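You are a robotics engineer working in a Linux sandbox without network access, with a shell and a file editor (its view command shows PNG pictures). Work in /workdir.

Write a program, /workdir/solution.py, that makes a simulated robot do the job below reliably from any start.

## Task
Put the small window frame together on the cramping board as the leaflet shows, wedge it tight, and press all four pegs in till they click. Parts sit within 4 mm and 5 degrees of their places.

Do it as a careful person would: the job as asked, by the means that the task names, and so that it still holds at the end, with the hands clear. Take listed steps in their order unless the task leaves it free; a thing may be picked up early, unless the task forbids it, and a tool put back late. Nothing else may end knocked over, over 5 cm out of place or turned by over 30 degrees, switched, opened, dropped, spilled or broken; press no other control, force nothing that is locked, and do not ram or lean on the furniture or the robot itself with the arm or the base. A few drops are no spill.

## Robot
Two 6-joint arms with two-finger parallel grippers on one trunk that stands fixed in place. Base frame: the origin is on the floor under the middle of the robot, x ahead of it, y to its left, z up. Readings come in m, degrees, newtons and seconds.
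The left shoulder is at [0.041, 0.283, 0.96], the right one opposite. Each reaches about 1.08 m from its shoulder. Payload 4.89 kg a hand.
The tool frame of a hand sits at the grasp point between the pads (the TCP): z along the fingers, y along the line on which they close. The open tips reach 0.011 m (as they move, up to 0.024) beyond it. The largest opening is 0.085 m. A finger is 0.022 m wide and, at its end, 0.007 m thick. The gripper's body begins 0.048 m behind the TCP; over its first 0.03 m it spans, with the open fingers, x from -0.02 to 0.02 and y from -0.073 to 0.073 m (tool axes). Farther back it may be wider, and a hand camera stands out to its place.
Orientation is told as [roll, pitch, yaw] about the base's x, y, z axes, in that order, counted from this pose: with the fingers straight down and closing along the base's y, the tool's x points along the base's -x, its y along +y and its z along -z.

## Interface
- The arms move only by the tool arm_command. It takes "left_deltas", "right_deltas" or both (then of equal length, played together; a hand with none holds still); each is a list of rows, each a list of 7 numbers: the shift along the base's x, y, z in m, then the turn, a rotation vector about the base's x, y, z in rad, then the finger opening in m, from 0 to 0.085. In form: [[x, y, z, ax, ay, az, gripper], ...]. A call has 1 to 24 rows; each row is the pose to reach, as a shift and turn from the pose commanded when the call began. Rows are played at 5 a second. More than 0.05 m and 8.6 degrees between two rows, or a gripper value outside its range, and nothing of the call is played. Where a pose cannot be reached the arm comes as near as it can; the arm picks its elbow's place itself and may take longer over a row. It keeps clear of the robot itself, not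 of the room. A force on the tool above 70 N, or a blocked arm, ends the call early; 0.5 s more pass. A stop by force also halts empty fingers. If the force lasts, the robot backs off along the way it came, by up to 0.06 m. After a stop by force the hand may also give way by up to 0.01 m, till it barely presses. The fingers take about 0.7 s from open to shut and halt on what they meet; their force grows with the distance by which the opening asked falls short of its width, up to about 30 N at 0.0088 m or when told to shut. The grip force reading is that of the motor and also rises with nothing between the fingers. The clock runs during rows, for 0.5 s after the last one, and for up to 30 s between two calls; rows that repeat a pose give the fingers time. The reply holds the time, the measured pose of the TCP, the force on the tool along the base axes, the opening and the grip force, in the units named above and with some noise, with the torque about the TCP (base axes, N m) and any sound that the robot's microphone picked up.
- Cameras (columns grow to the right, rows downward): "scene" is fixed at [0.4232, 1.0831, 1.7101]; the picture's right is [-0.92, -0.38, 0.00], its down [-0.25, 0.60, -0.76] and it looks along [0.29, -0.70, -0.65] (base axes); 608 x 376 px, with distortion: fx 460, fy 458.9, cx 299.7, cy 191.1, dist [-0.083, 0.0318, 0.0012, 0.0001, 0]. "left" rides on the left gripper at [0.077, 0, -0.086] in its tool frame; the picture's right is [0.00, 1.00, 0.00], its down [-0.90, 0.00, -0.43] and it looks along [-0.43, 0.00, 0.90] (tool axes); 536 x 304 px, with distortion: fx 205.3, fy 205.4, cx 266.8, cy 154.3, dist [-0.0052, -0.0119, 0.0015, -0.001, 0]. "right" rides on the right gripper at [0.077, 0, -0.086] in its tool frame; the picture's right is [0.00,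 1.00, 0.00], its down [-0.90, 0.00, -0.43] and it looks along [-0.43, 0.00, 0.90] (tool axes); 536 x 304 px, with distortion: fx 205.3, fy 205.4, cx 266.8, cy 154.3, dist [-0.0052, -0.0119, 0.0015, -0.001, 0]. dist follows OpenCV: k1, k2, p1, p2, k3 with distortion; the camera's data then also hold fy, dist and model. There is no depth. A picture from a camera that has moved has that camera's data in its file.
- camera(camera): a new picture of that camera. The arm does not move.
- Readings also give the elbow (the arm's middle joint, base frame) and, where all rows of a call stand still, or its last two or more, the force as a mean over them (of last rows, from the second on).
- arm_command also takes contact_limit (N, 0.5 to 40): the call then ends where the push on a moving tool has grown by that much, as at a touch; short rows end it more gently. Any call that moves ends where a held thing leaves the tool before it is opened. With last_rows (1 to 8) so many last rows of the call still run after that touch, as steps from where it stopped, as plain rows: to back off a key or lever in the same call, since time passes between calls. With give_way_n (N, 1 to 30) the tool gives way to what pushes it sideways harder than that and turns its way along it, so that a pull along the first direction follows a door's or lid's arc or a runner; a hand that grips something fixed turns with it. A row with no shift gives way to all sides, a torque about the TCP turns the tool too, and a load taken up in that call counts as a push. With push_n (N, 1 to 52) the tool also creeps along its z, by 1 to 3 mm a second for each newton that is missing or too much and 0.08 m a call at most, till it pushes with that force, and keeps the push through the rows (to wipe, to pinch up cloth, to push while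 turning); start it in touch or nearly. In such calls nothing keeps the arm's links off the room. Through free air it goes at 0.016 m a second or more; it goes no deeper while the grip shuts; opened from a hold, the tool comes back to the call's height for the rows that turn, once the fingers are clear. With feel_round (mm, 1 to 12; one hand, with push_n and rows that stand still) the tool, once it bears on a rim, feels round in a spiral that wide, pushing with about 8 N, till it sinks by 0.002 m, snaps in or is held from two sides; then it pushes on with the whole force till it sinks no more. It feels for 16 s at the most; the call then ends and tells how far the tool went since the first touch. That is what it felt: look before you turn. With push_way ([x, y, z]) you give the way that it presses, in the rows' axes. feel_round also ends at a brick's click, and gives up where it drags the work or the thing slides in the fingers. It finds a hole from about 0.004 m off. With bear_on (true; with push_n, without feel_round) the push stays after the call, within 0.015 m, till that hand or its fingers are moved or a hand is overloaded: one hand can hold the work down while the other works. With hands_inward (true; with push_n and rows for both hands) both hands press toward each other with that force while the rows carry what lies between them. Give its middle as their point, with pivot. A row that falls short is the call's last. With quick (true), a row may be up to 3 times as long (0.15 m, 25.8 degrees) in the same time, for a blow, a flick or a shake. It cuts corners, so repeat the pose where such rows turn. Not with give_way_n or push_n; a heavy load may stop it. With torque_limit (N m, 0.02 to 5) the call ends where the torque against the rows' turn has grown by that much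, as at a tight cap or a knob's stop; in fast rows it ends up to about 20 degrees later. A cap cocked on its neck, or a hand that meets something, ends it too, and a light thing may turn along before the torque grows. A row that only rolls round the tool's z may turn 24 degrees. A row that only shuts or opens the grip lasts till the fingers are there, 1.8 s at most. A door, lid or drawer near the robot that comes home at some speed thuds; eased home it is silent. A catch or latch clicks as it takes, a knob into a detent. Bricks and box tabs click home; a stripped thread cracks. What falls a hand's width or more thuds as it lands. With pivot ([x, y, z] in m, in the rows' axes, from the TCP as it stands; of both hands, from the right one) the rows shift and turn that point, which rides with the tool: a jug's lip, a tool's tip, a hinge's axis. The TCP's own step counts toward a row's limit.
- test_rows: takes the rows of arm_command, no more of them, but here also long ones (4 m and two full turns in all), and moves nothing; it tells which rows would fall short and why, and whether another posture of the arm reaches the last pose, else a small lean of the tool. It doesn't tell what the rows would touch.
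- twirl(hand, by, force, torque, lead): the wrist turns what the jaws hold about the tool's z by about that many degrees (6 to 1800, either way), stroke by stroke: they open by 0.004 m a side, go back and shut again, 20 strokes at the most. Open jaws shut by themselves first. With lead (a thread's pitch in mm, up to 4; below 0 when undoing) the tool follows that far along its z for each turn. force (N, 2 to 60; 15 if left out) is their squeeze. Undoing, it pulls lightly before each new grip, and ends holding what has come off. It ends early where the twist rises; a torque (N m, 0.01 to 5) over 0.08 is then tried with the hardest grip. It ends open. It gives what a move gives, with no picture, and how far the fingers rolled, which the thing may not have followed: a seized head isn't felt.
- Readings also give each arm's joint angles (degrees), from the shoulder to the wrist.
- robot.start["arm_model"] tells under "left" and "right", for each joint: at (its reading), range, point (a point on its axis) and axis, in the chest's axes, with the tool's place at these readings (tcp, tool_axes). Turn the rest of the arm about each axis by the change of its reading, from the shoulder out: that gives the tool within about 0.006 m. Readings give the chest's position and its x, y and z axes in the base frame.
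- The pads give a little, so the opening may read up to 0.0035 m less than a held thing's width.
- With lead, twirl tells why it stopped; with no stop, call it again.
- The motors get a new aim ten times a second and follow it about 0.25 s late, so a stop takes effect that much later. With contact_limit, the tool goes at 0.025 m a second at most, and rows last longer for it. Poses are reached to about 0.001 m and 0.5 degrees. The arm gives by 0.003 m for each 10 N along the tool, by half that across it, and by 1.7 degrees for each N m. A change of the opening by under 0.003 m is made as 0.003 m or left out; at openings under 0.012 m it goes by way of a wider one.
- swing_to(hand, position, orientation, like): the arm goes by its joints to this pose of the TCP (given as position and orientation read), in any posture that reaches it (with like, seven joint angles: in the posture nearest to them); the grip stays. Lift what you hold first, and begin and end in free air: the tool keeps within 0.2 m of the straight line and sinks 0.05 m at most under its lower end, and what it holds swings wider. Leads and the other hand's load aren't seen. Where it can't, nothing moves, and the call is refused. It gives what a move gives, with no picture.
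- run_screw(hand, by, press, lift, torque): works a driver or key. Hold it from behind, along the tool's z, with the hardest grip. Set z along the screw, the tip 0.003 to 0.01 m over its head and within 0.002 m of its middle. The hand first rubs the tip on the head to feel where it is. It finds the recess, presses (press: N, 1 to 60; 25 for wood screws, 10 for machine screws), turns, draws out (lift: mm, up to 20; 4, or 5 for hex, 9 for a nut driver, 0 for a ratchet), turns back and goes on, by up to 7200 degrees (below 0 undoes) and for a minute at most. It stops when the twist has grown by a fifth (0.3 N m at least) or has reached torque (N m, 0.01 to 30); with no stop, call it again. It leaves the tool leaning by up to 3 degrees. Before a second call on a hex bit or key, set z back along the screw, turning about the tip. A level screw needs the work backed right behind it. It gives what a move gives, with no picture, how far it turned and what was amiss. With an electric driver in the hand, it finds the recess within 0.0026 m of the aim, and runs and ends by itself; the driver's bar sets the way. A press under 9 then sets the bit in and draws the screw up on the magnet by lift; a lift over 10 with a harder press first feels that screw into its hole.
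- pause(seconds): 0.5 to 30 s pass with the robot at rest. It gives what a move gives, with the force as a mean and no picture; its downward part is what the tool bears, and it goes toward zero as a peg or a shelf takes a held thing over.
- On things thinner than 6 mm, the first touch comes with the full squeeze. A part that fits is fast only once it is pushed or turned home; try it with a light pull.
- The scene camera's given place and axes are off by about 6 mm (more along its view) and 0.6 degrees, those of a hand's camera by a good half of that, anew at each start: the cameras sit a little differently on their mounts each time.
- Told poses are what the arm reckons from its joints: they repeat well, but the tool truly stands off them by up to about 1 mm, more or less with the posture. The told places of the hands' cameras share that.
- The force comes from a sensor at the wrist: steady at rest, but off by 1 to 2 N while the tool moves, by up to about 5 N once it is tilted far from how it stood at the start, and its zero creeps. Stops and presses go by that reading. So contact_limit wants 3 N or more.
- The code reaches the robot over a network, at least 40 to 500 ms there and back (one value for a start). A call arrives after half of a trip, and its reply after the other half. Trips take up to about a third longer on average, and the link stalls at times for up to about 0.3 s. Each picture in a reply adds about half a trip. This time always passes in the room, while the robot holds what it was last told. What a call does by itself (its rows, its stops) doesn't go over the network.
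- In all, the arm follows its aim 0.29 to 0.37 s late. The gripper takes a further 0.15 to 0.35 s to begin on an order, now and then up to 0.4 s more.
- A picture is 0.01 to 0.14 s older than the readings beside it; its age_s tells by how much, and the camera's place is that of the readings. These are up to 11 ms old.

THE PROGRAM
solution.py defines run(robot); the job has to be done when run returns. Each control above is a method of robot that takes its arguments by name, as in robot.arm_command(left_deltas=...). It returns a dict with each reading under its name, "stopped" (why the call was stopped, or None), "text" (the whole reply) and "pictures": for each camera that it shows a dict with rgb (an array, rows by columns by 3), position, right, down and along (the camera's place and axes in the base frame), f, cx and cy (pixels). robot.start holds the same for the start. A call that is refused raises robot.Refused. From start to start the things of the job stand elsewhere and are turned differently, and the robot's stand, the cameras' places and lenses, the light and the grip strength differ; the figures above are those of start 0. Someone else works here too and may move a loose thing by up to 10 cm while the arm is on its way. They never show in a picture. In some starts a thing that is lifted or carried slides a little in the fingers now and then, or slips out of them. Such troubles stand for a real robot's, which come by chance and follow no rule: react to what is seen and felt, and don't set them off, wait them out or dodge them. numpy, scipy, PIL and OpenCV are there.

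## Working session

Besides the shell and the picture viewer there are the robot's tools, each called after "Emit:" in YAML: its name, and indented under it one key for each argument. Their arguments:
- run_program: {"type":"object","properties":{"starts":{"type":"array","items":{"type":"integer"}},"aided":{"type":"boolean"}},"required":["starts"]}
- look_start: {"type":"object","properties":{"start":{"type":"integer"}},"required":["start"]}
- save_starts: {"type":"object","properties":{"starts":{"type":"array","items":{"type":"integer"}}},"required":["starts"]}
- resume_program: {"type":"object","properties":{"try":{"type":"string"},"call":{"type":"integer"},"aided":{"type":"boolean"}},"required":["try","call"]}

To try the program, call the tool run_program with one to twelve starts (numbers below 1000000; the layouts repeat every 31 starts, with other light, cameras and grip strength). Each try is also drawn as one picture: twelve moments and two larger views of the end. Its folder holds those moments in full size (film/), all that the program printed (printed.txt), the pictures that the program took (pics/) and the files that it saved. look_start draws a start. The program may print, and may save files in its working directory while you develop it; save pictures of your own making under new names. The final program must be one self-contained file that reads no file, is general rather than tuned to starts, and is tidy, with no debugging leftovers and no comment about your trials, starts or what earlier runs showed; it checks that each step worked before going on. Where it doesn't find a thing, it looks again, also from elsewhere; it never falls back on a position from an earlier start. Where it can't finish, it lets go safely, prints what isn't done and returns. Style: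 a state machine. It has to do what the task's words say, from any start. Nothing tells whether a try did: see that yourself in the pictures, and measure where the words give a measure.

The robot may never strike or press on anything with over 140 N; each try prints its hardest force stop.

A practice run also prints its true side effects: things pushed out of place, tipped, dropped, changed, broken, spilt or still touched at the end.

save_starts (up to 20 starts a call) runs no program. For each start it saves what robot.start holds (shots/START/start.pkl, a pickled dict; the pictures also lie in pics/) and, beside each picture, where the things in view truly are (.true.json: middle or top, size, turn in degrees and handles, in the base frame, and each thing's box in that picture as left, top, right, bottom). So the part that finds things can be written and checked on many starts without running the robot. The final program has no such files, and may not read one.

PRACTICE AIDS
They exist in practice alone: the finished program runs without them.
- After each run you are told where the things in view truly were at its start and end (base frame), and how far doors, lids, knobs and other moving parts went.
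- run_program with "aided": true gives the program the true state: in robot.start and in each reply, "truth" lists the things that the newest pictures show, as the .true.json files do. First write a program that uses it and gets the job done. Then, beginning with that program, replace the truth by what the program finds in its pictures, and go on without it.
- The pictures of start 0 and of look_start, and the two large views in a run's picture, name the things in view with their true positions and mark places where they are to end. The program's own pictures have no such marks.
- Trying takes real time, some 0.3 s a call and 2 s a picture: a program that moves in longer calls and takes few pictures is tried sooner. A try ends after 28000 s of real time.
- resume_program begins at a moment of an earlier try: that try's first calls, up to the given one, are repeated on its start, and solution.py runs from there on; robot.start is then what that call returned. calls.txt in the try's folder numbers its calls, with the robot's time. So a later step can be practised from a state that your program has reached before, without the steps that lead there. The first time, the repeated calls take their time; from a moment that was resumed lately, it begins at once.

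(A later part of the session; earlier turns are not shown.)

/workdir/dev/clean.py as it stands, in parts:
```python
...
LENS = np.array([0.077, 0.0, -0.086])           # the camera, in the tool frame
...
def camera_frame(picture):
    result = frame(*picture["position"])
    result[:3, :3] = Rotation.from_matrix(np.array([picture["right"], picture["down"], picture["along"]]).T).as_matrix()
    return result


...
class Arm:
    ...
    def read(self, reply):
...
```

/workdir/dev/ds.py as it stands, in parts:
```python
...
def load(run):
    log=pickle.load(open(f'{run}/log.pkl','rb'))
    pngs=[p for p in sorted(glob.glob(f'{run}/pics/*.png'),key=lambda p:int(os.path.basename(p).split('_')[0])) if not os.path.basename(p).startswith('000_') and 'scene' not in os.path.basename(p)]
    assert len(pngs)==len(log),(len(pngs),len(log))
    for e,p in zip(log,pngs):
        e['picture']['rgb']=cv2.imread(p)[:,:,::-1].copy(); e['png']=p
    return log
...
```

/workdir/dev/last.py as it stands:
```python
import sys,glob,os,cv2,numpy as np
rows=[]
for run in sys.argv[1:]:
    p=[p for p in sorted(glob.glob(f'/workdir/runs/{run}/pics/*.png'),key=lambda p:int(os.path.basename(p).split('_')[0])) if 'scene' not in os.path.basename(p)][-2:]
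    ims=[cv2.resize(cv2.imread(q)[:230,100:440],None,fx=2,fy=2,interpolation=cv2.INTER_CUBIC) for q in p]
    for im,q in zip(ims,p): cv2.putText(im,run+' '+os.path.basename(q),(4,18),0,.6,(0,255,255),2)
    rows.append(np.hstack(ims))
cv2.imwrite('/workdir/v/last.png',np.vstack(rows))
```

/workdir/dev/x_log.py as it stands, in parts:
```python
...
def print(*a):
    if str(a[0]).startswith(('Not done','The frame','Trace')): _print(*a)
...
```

View /workdir/v/last.png

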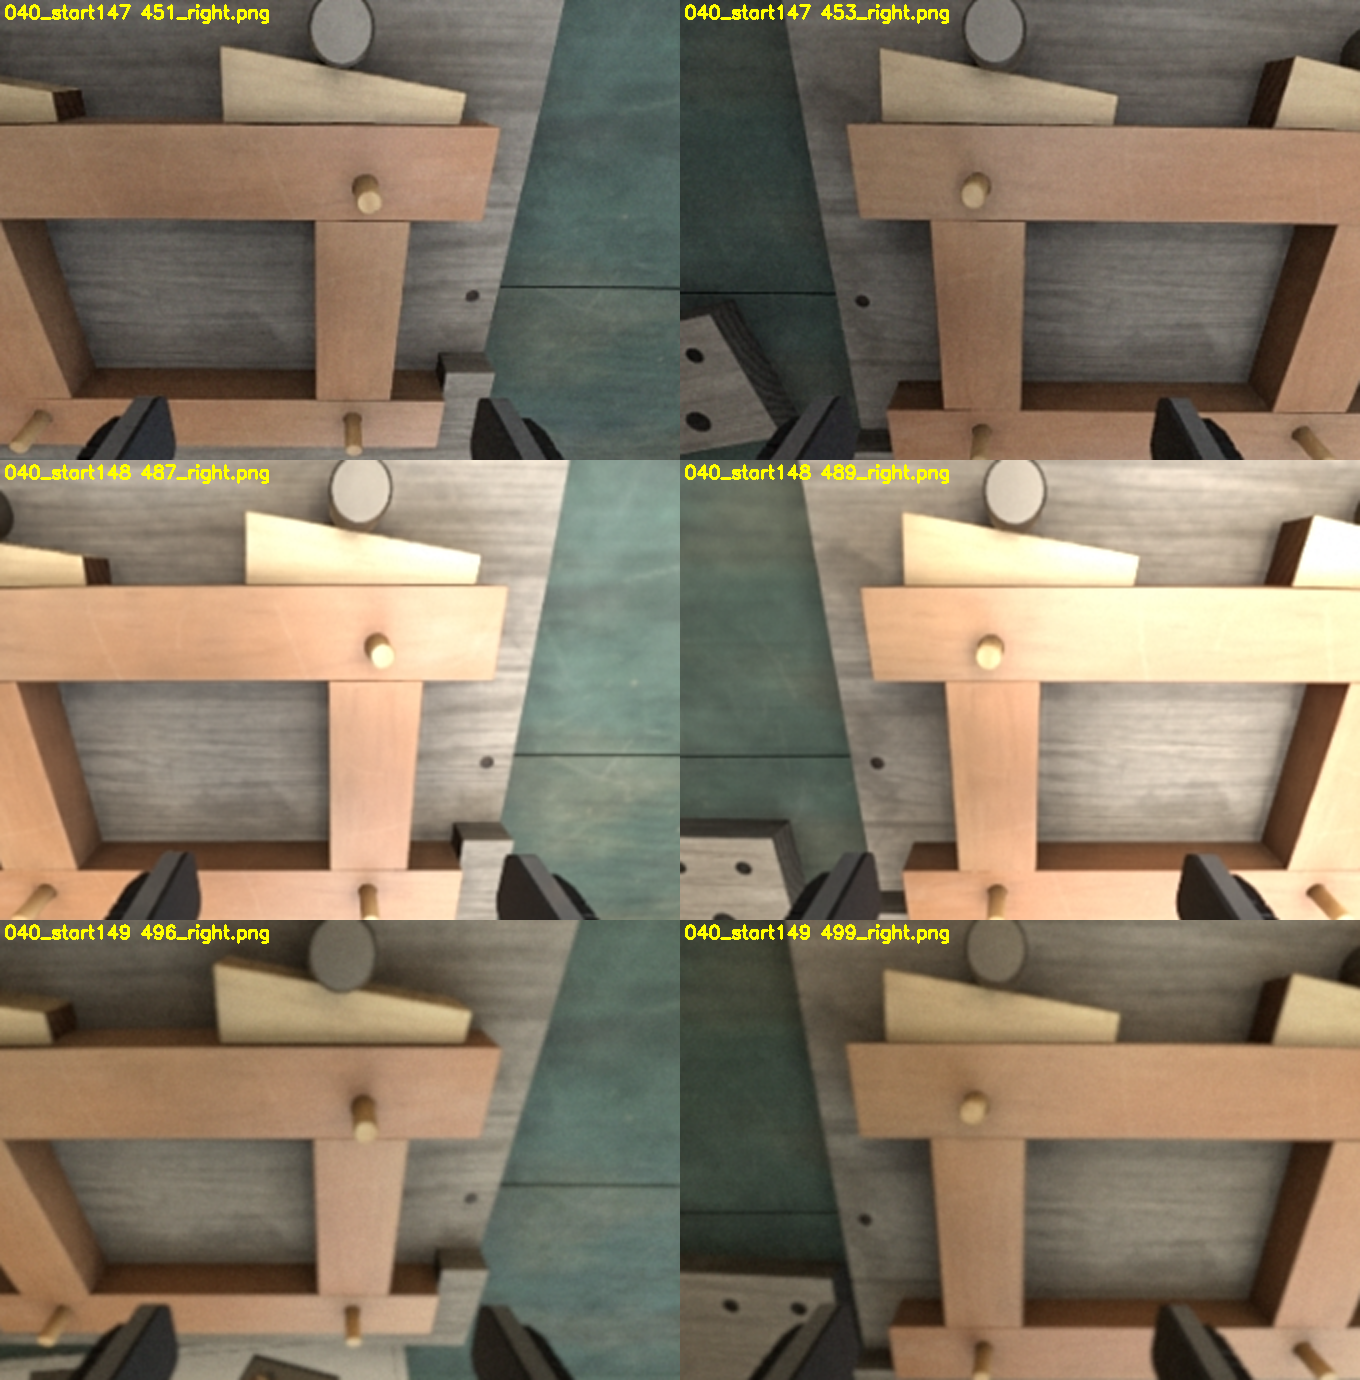

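Emit:
run_program:
  starts: [154,155,156,157,158,159,160,161,162]

```text
start 154: the program ran to its end; ended at 955 s after 431 calls; force stops 0; side effects: none; picture: runs/041_start154/film.png
truly, at the start (base frame, m): frame stile middle [0.804, 0.103, 0.755], turned -170.0 degrees; frame rail middle [0.725, -0.403, 0.755], turned -2.0 degrees; cramp wedge middle [0.73, 0.309, 0.752], turned -135.0 degrees; frame stile middle [0.889, 0.202, 0.755], turned -179.0 degrees; frame rail middle [0.829, -0.546, 0.755], turned 86.0 degrees; cramp wedge middle [0.913, 0.405, 0.752], turned -5.0 degrees; round dog middle [0.966, -0.183, 0.77], turned -26.0 degrees; round dog middle [0.983, -0.267, 0.77], turned -11.0 degrees; frame peg middle [0.898, -0.349, 0.773], turned 6.0 degrees; frame peg middle [0.903, -0.393, 0.773], turned 6.0 degrees; frame peg middle [0.908, -0.437, 0.773], turned 6.0 degrees; frame peg middle [0.913, -0.48, 0.773], turned 6.0 degrees; power switch middle [0.394, -0.82, 0.875], turned to 90.0 degrees (shut 0.0, open 90.0); planer plug middle [0.433, -0.76, 0.62], turned -90.0 degrees
truly, at the end (base frame, m): frame stile middle [0.908, -0.13, 0.777], turned 90.0 degrees; frame rail middle [0.833, -0.035, 0.777], turned 0.0 degrees; cramp wedge middle [0.728, -0.212, 0.774], turned -95.0 degrees; frame stile middle [0.758, -0.13, 0.777], turned -90.0 degrees; frame rail middle [0.833, -0.225, 0.777], turned -180.0 degrees; cramp wedge middle [0.728, -0.042, 0.774], turned -95.0 degrees; round dog middle [0.705, -0.215, 0.772], turned -12.0 degrees; round dog middle [0.705, -0.045, 0.772], turned 12.0 degrees; frame peg middle [0.903, -0.035, 0.791], turned 33.0 degrees; frame peg middle [0.763, -0.225, 0.791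], turned 16.0 degrees; frame peg middle [0.903, -0.225, 0.791], turned 17.0 degrees; frame peg middle [0.763, -0.035, 0.791], turned 35.0 degrees; baluster middle [0.738, 0.58, 0.829], turned -90.0 degrees; drilled block middle [0.738, 0.58, 0.752], turned -90.0 degrees
truly, parts that move: power switch turns from 0 (shut) to 90 (open) degrees: 90 at the start, 90 to 90 on the way, 90 at the end
left wedge: the wedge slipped from the fingers
The frame is together, wedged and pegged.

start 155: the program ran to its end; ended at 870 s after 407 calls; force stops 0; side effects: none; picture: runs/041_start155/film.png
truly, at the start (base frame, m): frame stile middle [0.801, 0.255, 0.755], turned 166.0 degrees; frame rail middle [0.723, -0.202, 0.755], turned -178.0 degrees; cramp wedge middle [0.73, 0.524, 0.752], turned -32.0 degrees; frame stile middle [0.797, 0.356, 0.755], turned -179.0 degrees; frame rail middle [0.728, -0.336, 0.755], turned 47.0 degrees; cramp wedge middle [0.875, 0.472, 0.752], turned 18.0 degrees; round dog middle [1.006, -0.205, 0.77], turned 105.0 degrees; round dog middle [0.94, -0.216, 0.77], turned -174.0 degrees; frame peg middle [0.881, -0.275, 0.773], turned -13.0 degrees; frame peg middle [0.871, -0.318, 0.773], turned -13.0 degrees; frame peg middle [0.861, -0.361, 0.773], turned -13.0 degrees; frame peg middle [0.851, -0.404, 0.773], turned -13.0 degrees; peg block middle [0.889, -0.345, 0.752], turned -103.0 degrees
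truly, at the end (base frame, m): frame stile middle [0.908, 0.02, 0.777], turned 90.0 degrees; frame rail middle [0.833, -0.075, 0.777], turned 180.0 degrees; frame stile middle [0.758, 0.02, 0.777], turned -90.0 degrees; frame rail middle [0.833, 0.115, 0.777], turned 0.0 degrees; cramp wedge middle [0.728, 0.107, 0.774], turned -95.0 degrees; round dog middle [0.705, 0.105, 0.772], turned -145.0 degrees; frame peg middle [0.903, 0.115, 0.791], turned 14.0 degrees; power switch middle [0.394, -0.67, 0.875], turned to 90.0 degrees (shut 0.0, open 90.0); planer plug middle [0.433, -0.61, 0.62], turned -90.0 degrees
truly, parts that move: power switch turns from 0 (shut) to 90 (open) degrees: 90 at the start, 90 to 90 on the way, 90 at the end
The frame is together, wedged and pegged.

start 156: the program ran to its end; ended at 808 s after 420 calls; force stops 0; side effects: none; picture: runs/041_start156/film.png
truly, at the start (base frame, m): frame stile middle [0.768, 0.305, 0.755], turned 17.0 degrees; frame rail middle [0.747, -0.151, 0.755], turned 6.0 degrees; cramp wedge middle [0.712, 0.601, 0.752], turned 114.0 degrees; frame stile middle [0.808, 0.4, 0.755], turned 180.0 degrees; frame rail middle [0.675, -0.318, 0.755], turned 105.0 degrees; cramp wedge middle [0.768, 0.49, 0.752], turned -12.0 degrees; round dog middle [0.831, -0.297, 0.77], turned 61.0 degrees; round dog middle [0.807, -0.246, 0.77], turned 122.0 degrees; frame peg middle [0.889, -0.174, 0.773], turned 0.0 degrees; frame peg middle [0.889, -0.218, 0.773], turned 0.0 degrees; frame peg middle [0.889, -0.262, 0.773], turned 0.0 degrees; frame peg middle [0.889, -0.306, 0.773], turned 0.0 degrees; peg block middle [0.913, -0.24, 0.752], turned -90.0 degrees
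truly, at the end (base frame, m): frame stile middle [0.758, 0.07, 0.777], turned -90.0 degrees; frame rail middle [0.833, -0.025, 0.777], turned 0.0 degrees; frame stile middle [0.908, 0.07, 0.777], turned 90.0 degrees; frame rail middle [0.833, 0.165, 0.777], turned 180.0 degrees; cramp wedge middle [0.728, 0.157, 0.774], turned -95.0 degrees; round dog middle [0.705, 0.155, 0.772], turned 94.0 degrees; frame peg middle [0.903, 0.165, 0.791], turned 29.0 degrees; frame peg middle [0.763, 0.165, 0.791], turned 30.0 degrees; frame peg middle [0.903, -0.025, 0.791], turned 26.0 degrees; power switch middle [0.394, -0.62, 0.875], turned to 90.0 degrees (shut 0.0, open 90.0); planer plug middle [0.433, -0.56, 0.62], turned -90.0 degrees
truly, parts that move: power switch turns from 0 (shut) to 90 (open) degrees: 90 at the start, 90 to 90 on the way, 90 at the end
The frame is together, wedged and pegged.

start 157: the program ran to its end; ended at 1068 s after 485 calls; force stops 0; side effects: none; picture: runs/041_start157/film.png
truly, at the start (base frame, m): frame stile middle [0.842, 0.151, 0.755], turned 166.0 degrees; frame rail middle [0.729, -0.358, 0.755], turned -4.0 degrees; cramp wedge middle [0.877, 0.388, 0.752], turned -12.0 degrees; frame stile middle [0.911, 0.264, 0.755], turned -177.0 degrees; frame rail middle [0.762, -0.47, 0.755], turned -161.0 degrees; cramp wedge middle [0.865, 0.332, 0.752], turned 1.0 degrees; round dog middle [0.996, -0.304, 0.77], turned -125.0 degrees; round dog middle [0.892, -0.288, 0.752], turned -93.0 degrees; frame peg middle [0.889, -0.326, 0.773], turned 0.0 degrees; frame peg middle [0.889, -0.37, 0.773], turned 0.0 degrees; frame peg middle [0.889, -0.414, 0.773], turned 0.0 degrees; frame peg middle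 [0.889, -0.458, 0.773], turned 0.0 degrees; peg block middle [0.913, -0.392, 0.752], turned -90.0 degrees
truly, at the end (base frame, m): frame stile middle [0.758, -0.081, 0.777], turned -90.0 degrees; frame rail middle [0.833, 0.015, 0.777], turned 0.0 degrees; cramp wedge middle [0.728, -0.162, 0.774], turned -95.0 degrees; frame stile middle [0.908, -0.081, 0.777], turned 90.0 degrees; frame rail middle [0.833, -0.175, 0.777], turned 180.0 degrees; cramp wedge middle [0.728, 0.007, 0.774], turned -95.0 degrees; round dog middle [0.705, 0.005, 0.772], turned -94.0 degrees; round dog middle [0.705, -0.165, 0.772], turned 179.0 degrees; frame peg middle [0.903, -0.176, 0.791], turned 10.0 degrees; frame peg middle [0.763, 0.014, 0.791], turned 30.0 degrees; frame peg middle [0.763, -0.176, 0.791], turned 12.0 degrees; frame peg middle [0.903, 0.014, 0.791], turned 39.0 degrees
truly, parts that move: power switch turns from 0 (shut) to 90 (open) degrees: 90 at the start, 90 to 90 on the way, 90 at the end
right dog: there is no way to get at the dog
left wedge: the wedge slipped from the fingers
The frame is together, wedged and pegged.

start 158: the program ran to its end; ended at 782 s after 409 calls; force stops 0; side effects: none; picture: runs/041_start158/film.png
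truly, at the start (base frame, m): frame stile middle [0.816, 0.197, 0.755], turned 4.0 degrees; frame rail middle [0.729, -0.28, 0.755], turned 6.0 degrees; cramp wedge middle [0.793, 0.467, 0.752], turned 8.0 degrees; frame stile middle [0.808, 0.276, 0.755], turned 177.0 degrees; frame rail middle [0.74, -0.444, 0.755], turned 78.0 degrees; cramp wedge middle [0.871, 0.383, 0.752], turned 2.0 degrees; round dog middle [0.84, -0.353, 0.77], turned 9.0 degrees; round dog middle [0.894, -0.47, 0.77], turned -143.0 degrees; frame peg middle [1.013, -0.267, 0.773], turned -30.0 degrees; frame peg middle [0.991, -0.306, 0.773], turned -30.0 degrees; frame peg middle [0.969, -0.344, 0.773], turned -30.0 degrees; frame peg middle [0.947, -0.382, 0.773], turned -30.0 degrees; peg block middle [1.0, -0.337, 0.752], turned -120.0 degrees
truly, at the end (base frame, m): frame stile middle [0.758, -0.028, 0.777], turned -90.0 degrees; frame rail middle [0.833, 0.066, 0.777], turned 0.0 degrees; cramp wedge middle [0.728, -0.112, 0.774], turned -95.0 degrees; frame stile middle [0.908, -0.03, 0.777], turned 90.0 degrees; frame rail middle [0.833, -0.124, 0.777], turned 180.0 degrees; cramp wedge middle [0.727, 0.057, 0.774], turned -95.0 degrees; round dog middle [0.705, 0.055, 0.772], turned 49.0 degrees; round dog middle [0.705, -0.115, 0.772], turned -121.0 degrees; frame peg middle [0.763, -0.123, 0.791], turned -12.0 degrees; frame peg middle [0.763, 0.067, 0.791], turned -7.0 degrees; frame peg middle [0.903, -0.125, 0.791], turned -25.0 degrees; frame peg middle [0.903, 0.065, 0.791], turned 2.0 degrees; baluster middle [0.738, 0.68, 0.829], turned -90.0 degrees; planer plug middle [0.433, -0.66, 0.62], turned -90.0 degrees
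truly, parts that move: power switch turns from 0 (shut) to 90 (open) degrees: 90 at the start, 90 to 90 on the way, 90 at the end
The frame is together, wedged and pegged.

start 159: the program ran to its end; ended at 832 s after 432 calls; force stops 0; side effects: none; picture: runs/041_start159/film.png
truly, at the start (base frame, m): frame stile middle [0.77, 0.301, 0.755], turned 19.0 degrees; frame rail middle [0.717, -0.231, 0.755], turned -13.0 degrees; cramp wedge middle [0.794, 0.443, 0.752], turned -2.0 degrees; frame stile middle [0.787, 0.58, 0.755], turned -4.0 degrees; frame rail middle [0.769, -0.404, 0.755], turned -104.0 degrees; cramp wedge middle [1.091, 0.359, 0.752], turned 125.0 degrees; round dog middle [0.978, -0.093, 0.77], turned -96.0 degrees; round dog middle [1.056, -0.347, 0.77], turned -132.0 degrees; frame peg middle [0.879, -0.212, 0.773], turned -3.0 degrees; frame peg middle [0.877, -0.256, 0.773], turned -3.0 degrees; frame peg middle [0.875, -0.3, 0.773], turned -3.0 degrees; frame peg middle [0.873, -0.344, 0.773], turned -3.0 degrees; power switch middle [0.394, -0.67, 0.875], turned to 90.0 degrees (shut 0.0, open 90.0)
truly, at the end (base frame, m): frame stile middle [0.908, 0.02, 0.777], turned 90.0 degrees; frame rail middle [0.833, 0.116, 0.777], turned 0.0 degrees; cramp wedge middle [0.728, 0.108, 0.774], turned -95.0 degrees; frame stile middle [0.758, 0.022, 0.777], turned -90.0 degrees; frame rail middle [0.833, -0.074, 0.777], turned 180.0 degrees; cramp wedge middle [0.728, -0.062, 0.774], turned -95.0 degrees; round dog middle [0.705, 0.105, 0.772], turned -74.0 degrees; round dog middle [0.705, -0.065, 0.772], turned -115.0 degrees; frame peg middle [0.763, -0.073, 0.791], turned 11.0 degrees; frame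 peg middle [0.903, 0.115, 0.791], turned 16.0 degrees; power switch middle [0.394, -0.67, 0.875], turned to 90.0 degrees (shut 0.0, open 90.0); planer plug middle [0.433, -0.61, 0.62], turned -90.0 degrees
truly, parts that move: power switch turns from 0 (shut) to 90 (open) degrees: 90 at the start, 90 to 90 on the way, 90 at the end
The frame is together, wedged and pegged.

start 160: the program ran to its end; ended at 855 s after 426 calls; force stops 0; side effects: none; picture: runs/041_start160/film.png
truly, at the start (base frame, m): frame stile middle [0.814, 0.151, 0.755], turned 175.0 degrees; frame rail middle [0.764, -0.298, 0.755], turned 10.0 degrees; cramp wedge middle [0.749, 0.367, 0.752], turned -29.0 degrees; frame stile middle [0.796, 0.235, 0.755], turned -179.0 degrees; frame rail middle [0.783, -0.435, 0.755], turned -7.0 degrees; cramp wedge middle [0.887, 0.332, 0.752], turned 81.0 degrees; round dog middle [0.834, -0.517, 0.77], turned -60.0 degrees; round dog middle [0.979, -0.181, 0.77], turned -100.0 degrees; frame peg middle [0.966, -0.331, 0.773], turned -8.0 degrees; frame peg middle [0.96, -0.375, 0.773], turned -8.0 degrees; frame peg middle [0.954, -0.419, 0.773], turned -8.0 degrees; frame peg middle [0.947, -0.462, 0.773], turned -8.0 degrees; baluster middle [0.738, 0.63, 0.829], turned -90.0 degrees
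truly, at the end (base frame, m): frame stile middle [0.908, -0.08, 0.777], turned 90.0 degrees; frame rail middle [0.833, -0.174, 0.777], turned 0.0 degrees; cramp wedge middle [0.728, 0.008, 0.774], turned -95.0 degrees; frame stile middle [0.758, -0.079, 0.777], turned -90.0 degrees; frame rail middle [0.833, 0.016, 0.777], turned 0.0 degrees; cramp wedge middle [0.728, -0.163, 0.774], turned -95.0 degrees; round dog middle [0.705, 0.005, 0.772], turned -6.0 degrees; round dog middle [0.705, -0.165, 0.772], turned -98.0 degrees; frame peg middle [0.903, 0.015, 0.791], turned 26.0 degrees; frame peg middle [0.903, -0.175, 0.791], turned 14.0 degrees; frame peg middle [0.763, 0.016, 0.791], turned 30.0 degrees; frame peg middle [0.763, -0.174, 0.791], turned 3.0 degrees; baluster middle [0.738, 0.63, 0.829], turned -90.0 degrees; drilled block middle [0.738, 0.63, 0.752], turned -90.0 degrees
The frame is together, wedged and pegged.

start 161: the program ran to its end; ended at 865 s after 445 calls; force stops 0; side effects: none; picture: runs/041_start161/film.png
truly, at the start (base frame, m): frame stile middle [0.844, 0.207, 0.755], turned -4.0 degrees; frame rail middle [0.735, -0.304, 0.755], turned -26.0 degrees; cramp wedge middle [0.811, 0.356, 0.752], turned -156.0 degrees; frame stile middle [0.827, 0.278, 0.755], turned 179.0 degrees; frame rail middle [0.743, -0.482, 0.755], turned 62.0 degrees; cramp wedge middle [1.001, 0.345, 0.752], turned 171.0 degrees; round dog middle [0.952, -0.506, 0.77], turned 31.0 degrees; round dog middle [1.079, -0.392, 0.77], turned 65.0 degrees; frame peg middle [0.881, -0.271, 0.773], turned 6.0 degrees; frame peg middle [0.886, -0.314, 0.773], turned 6.0 degrees; frame peg middle [0.891, -0.358, 0.773], turned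 6.0 degrees; frame peg middle [0.895, -0.402, 0.773], turned 6.0 degrees; peg block middle [0.912, -0.333, 0.752], turned -84.0 degrees
truly, at the end (base frame, m): frame stile middle [0.758, -0.03, 0.777], turned -90.0 degrees; frame rail middle [0.833, 0.065, 0.777], turned 0.0 degrees; cramp wedge middle [0.728, 0.057, 0.774], turned -95.0 degrees; frame stile middle [0.908, -0.03, 0.777], turned 90.0 degrees; frame rail middle [0.833, -0.125, 0.777], turned 180.0 degrees; cramp wedge middle [0.728, -0.112, 0.774], turned -95.0 degrees; round dog middle [0.705, 0.055, 0.772], turned 80.0 degrees; round dog middle [0.705, -0.115, 0.772], turned 96.0 degrees; frame peg middle [0.763, 0.065, 0.791], turned 37.0 degrees; frame peg middle [0.763, -0.125, 0.791], turned 21.0 degrees; frame peg middle [0.903, -0.125, 0.791], turned 25.0 degrees; frame peg middle [0.903, 0.065, 0.791], turned 43.0 degrees; baluster middle [0.738, 0.68, 0.829], turned -90.0 degrees; planer plug middle [0.433, -0.66, 0.62], turned -90.0 degrees
truly, parts that move: power switch turns from 0 (shut) to 90 (open) degrees: 90 at the start, 90 to 90 on the way, 90 at the end
right rail: the fingers came down on something
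The frame is together, wedged and pegged.

start 162: the program ran to its end; ended at 975 s after 485 calls; force stops 0; side effects: none; picture: runs/041_start162/film.png
truly, at the start (base frame, m): frame stile middle [0.943, 0.212, 0.755], turned -95.0 degrees; frame rail middle [0.764, -0.353, 0.755], turned -13.0 degrees; cramp wedge middle [0.72, 0.221, 0.752], turned -84.0 degrees; frame stile middle [0.862, 0.236, 0.755], turned 90.0 degrees; frame rail middle [0.783, -0.51, 0.755], turned -112.0 degrees; cramp wedge middle [0.727, 0.379, 0.752], turned 139.0 degrees; round dog middle [0.944, -0.325, 0.77], turned -117.0 degrees; round dog middle [1.134, -0.377, 0.77], turned 86.0 degrees; frame peg middle [0.91, -0.408, 0.773], turned -1.0 degrees; frame peg middle [0.91, -0.452, 0.773], turned -1.0 degrees; frame peg middle [0.909, -0.496, 0.773], turned -1.0 degrees; frame peg middle [0.909, -0.54, 0.773], turned -1.0 degrees; peg block middle [0.933, -0.475, 0.752], turned -91.0 degrees
truly, at the end (base frame, m): frame stile middle [0.758, -0.129, 0.777], turned -90.0 degrees; frame rail middle [0.833, -0.224, 0.777], turned 0.0 degrees; cramp wedge middle [0.728, -0.043, 0.774], turned -95.0 degrees; frame stile middle [0.908, -0.13, 0.777], turned 90.0 degrees; frame rail middle [0.833, -0.035, 0.777], turned 180.0 degrees; cramp wedge middle [0.728, -0.212, 0.774], turned -95.0 degrees; round dog middle [0.705, -0.045, 0.772], turned 59.0 degrees; round dog middle [0.705, -0.215, 0.772], turned 86.0 degrees; frame peg middle [0.763, -0.224, 0.791], turned 11.0 degrees; baluster middle [0.738, 0.58, 0.829], turned -90.0 degrees; drilled block middle [0.738, 0.58, 0.752], turned -90.0 degrees
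left dog: the dog slipped from the fingers
right wedge: the wedge slipped from the fingers
far right peg: the peg slipped from the fingers
The frame is together, wedged and pegged.
```

```bash
cd /workdir && cmp solution.py dev/final_039.py && echo same && python dev/last.py 041_start155 041_start156 041_start159 041_start162 && cd dev && export OMP_NUM_THREADS=1 && for r in 041_start155 041_start156; do echo "$r (picture, y offset in mm: near stile, left wedge, right wedge)"; python t_wtrack.py $r | tail -3; done
```

```text
same
041_start155 (picture, y offset in mm: near stile, left wedge, right wedge)
450_right.png   0.4   2.2   -  
452_right.png   0.3   2.3   2.4
454_right.png   0.5   2.6   2.3
041_start156 (picture, y offset in mm: near stile, left wedge, right wedge)
462_right.png   0.5   2.2   2.7
464_right.png   0.4   2.4   3.0
466_right.png   0.4   2.4   3.3
```

View /workdir/v/last.png

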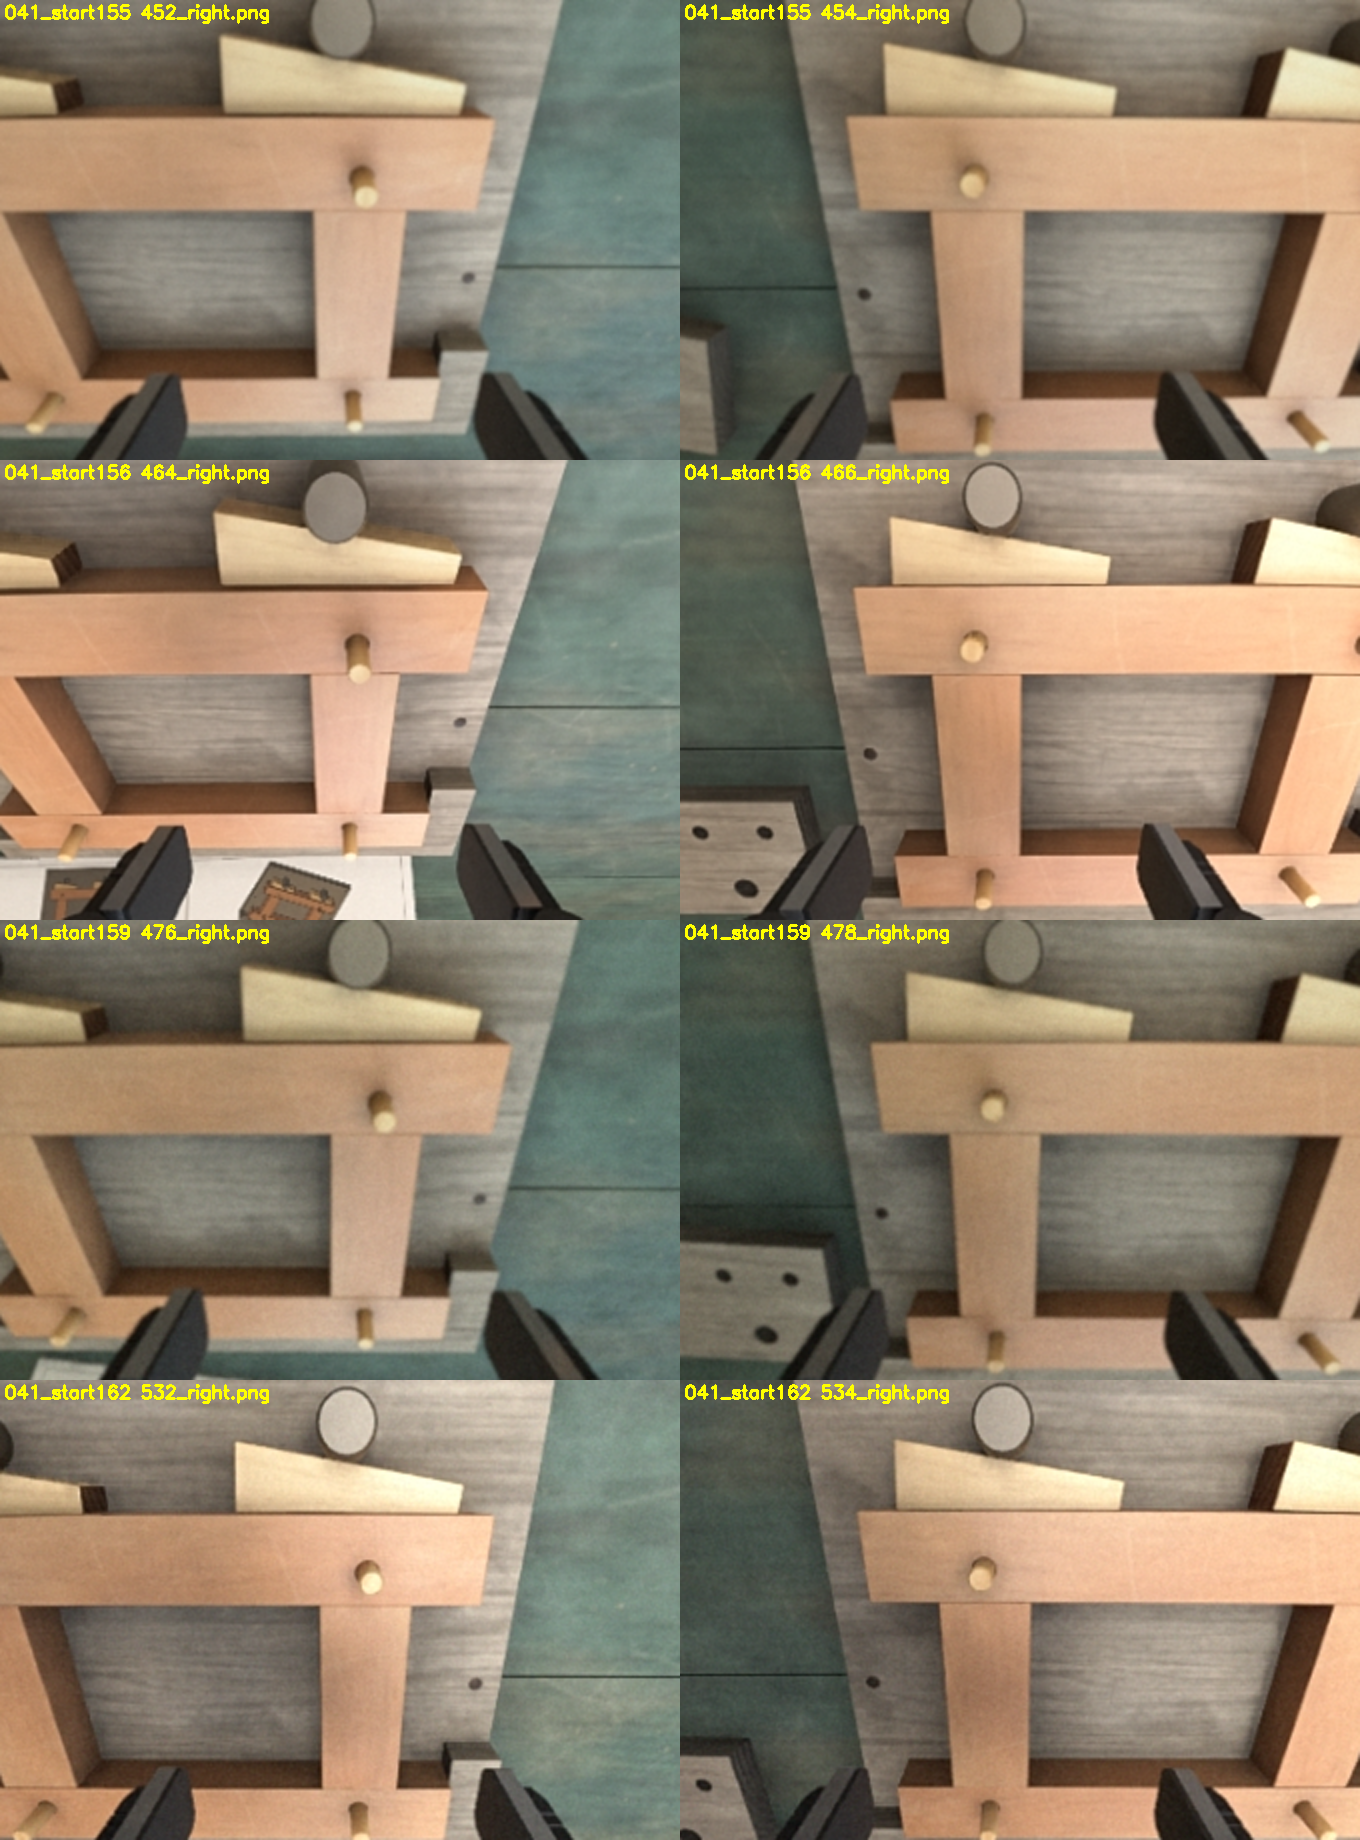

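```bash
cd /workdir/dev && export OMP_NUM_THREADS=1 && cat > t_pegseq.py <<'EOF'
import glob,os,json,sys,numpy as np
from clean import camera_frame,LENS,inv
lens=np.eye(4); lens[:3,:3]=np.array([[0,1,0],[-.9026,0,-.4305],[-.4305,0,.9026]]).T; lens[:3,3]=LENS
B={'039_start132':(.803,.02),'039_start135':(.803,.07),'039_start137':(.853,-.13),'039_start141':(.853,.02),'040_start148':(.803,-.13),
   '041_start155':(.803,.02),'041_start156':(.803,.07),'041_start159':(.803,.02),'041_start162':(.803,-.13)}
for run,b in B.items():
    js=[p for p in sorted(glob.glob(f'../runs/{run}/pics/*.json'),key=lambda p:int(os.path.basename(p).split('_')[0])) if 'scene' not in os.path.basename(p) and 'true' not in p]
    s=''
    for p in js[-42:-2]:
        t=camera_frame(json.load(open(p)))@inv(lens); a=t[:3,2]; q=t[:3,3]+a*(0.81-t[2,3])/a[2]
        d=[np.hypot(q[0]-b[0]-x,q[1]-b[1]-y) for x in(.1,-.04) for y in(.095,-.095)]
        s+='ABCD'[int(np.argmin(d))] if min(d)<.03 else '.'
    print(run,s)
EOF
python t_pegseq.py
cd .. && python - <<'EOF'
import ast,re,collections
s=open('solution.py').read(); t=ast.parse(s)
words=collections.Counter(re.findall(r'[A-Za-z_]\w*',s))
defs=[n.name for n in ast.walk(t) if isinstance(n,(ast.FunctionDef,ast.ClassDef))]+[x.id for n in t.body if isinstance(n,ast.Assign) for g in n.targets for x in ast.walk(g) if isinstance(x,ast.Name)]
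print('unused:',[d for d in defs if words[d]<2 and not d.startswith('__')])
print('longest line',max(map(len,s.splitlines())))
print('suspicious:',re.findall(r'(?i)\bopen\(|pickle|truth|\bnote\b|debug|todo|imwrite|sleep|start \d+',s))
EOF
grep -n "print(" solution.py; cmp solution.py runs/041_start162/solution.py && echo "final file = the one tried"
```

```text
039_start132 .....................AAAA.BBBB.CCCC.DDDD
039_start135 .....................AAAA.BBBB.CCCC.DDDD
039_start137 .....................AAAA.BBBB.CCCC.DDDD
039_start141 ...............AAA.BBBB........CCCC.DDDD
040_start148 .....................AAAA.BBBB.CCCC.DDDD
041_start155 .....................AAAA.BBBB.CCCC.DDDD
041_start156 .....................AAAA.BBBB.CCCC.DDDD
041_start159 .....................AAAA.BBBB.CCCC.DDDD
041_start162 ...........AA...AA........BBBB.CCCC.DDDD
unused: []
longest line 120
suspicious: []
1506:                print(f"{self.step.name if self.step else 'survey'}: {trouble}")
1969:                print(f"the {arm.name} arm stays where it is: {trouble}")
1971:        print("Not done: " + ", ".join(undone) if undone else "The frame is together, wedged and pegged.")
final file = the one tried
```

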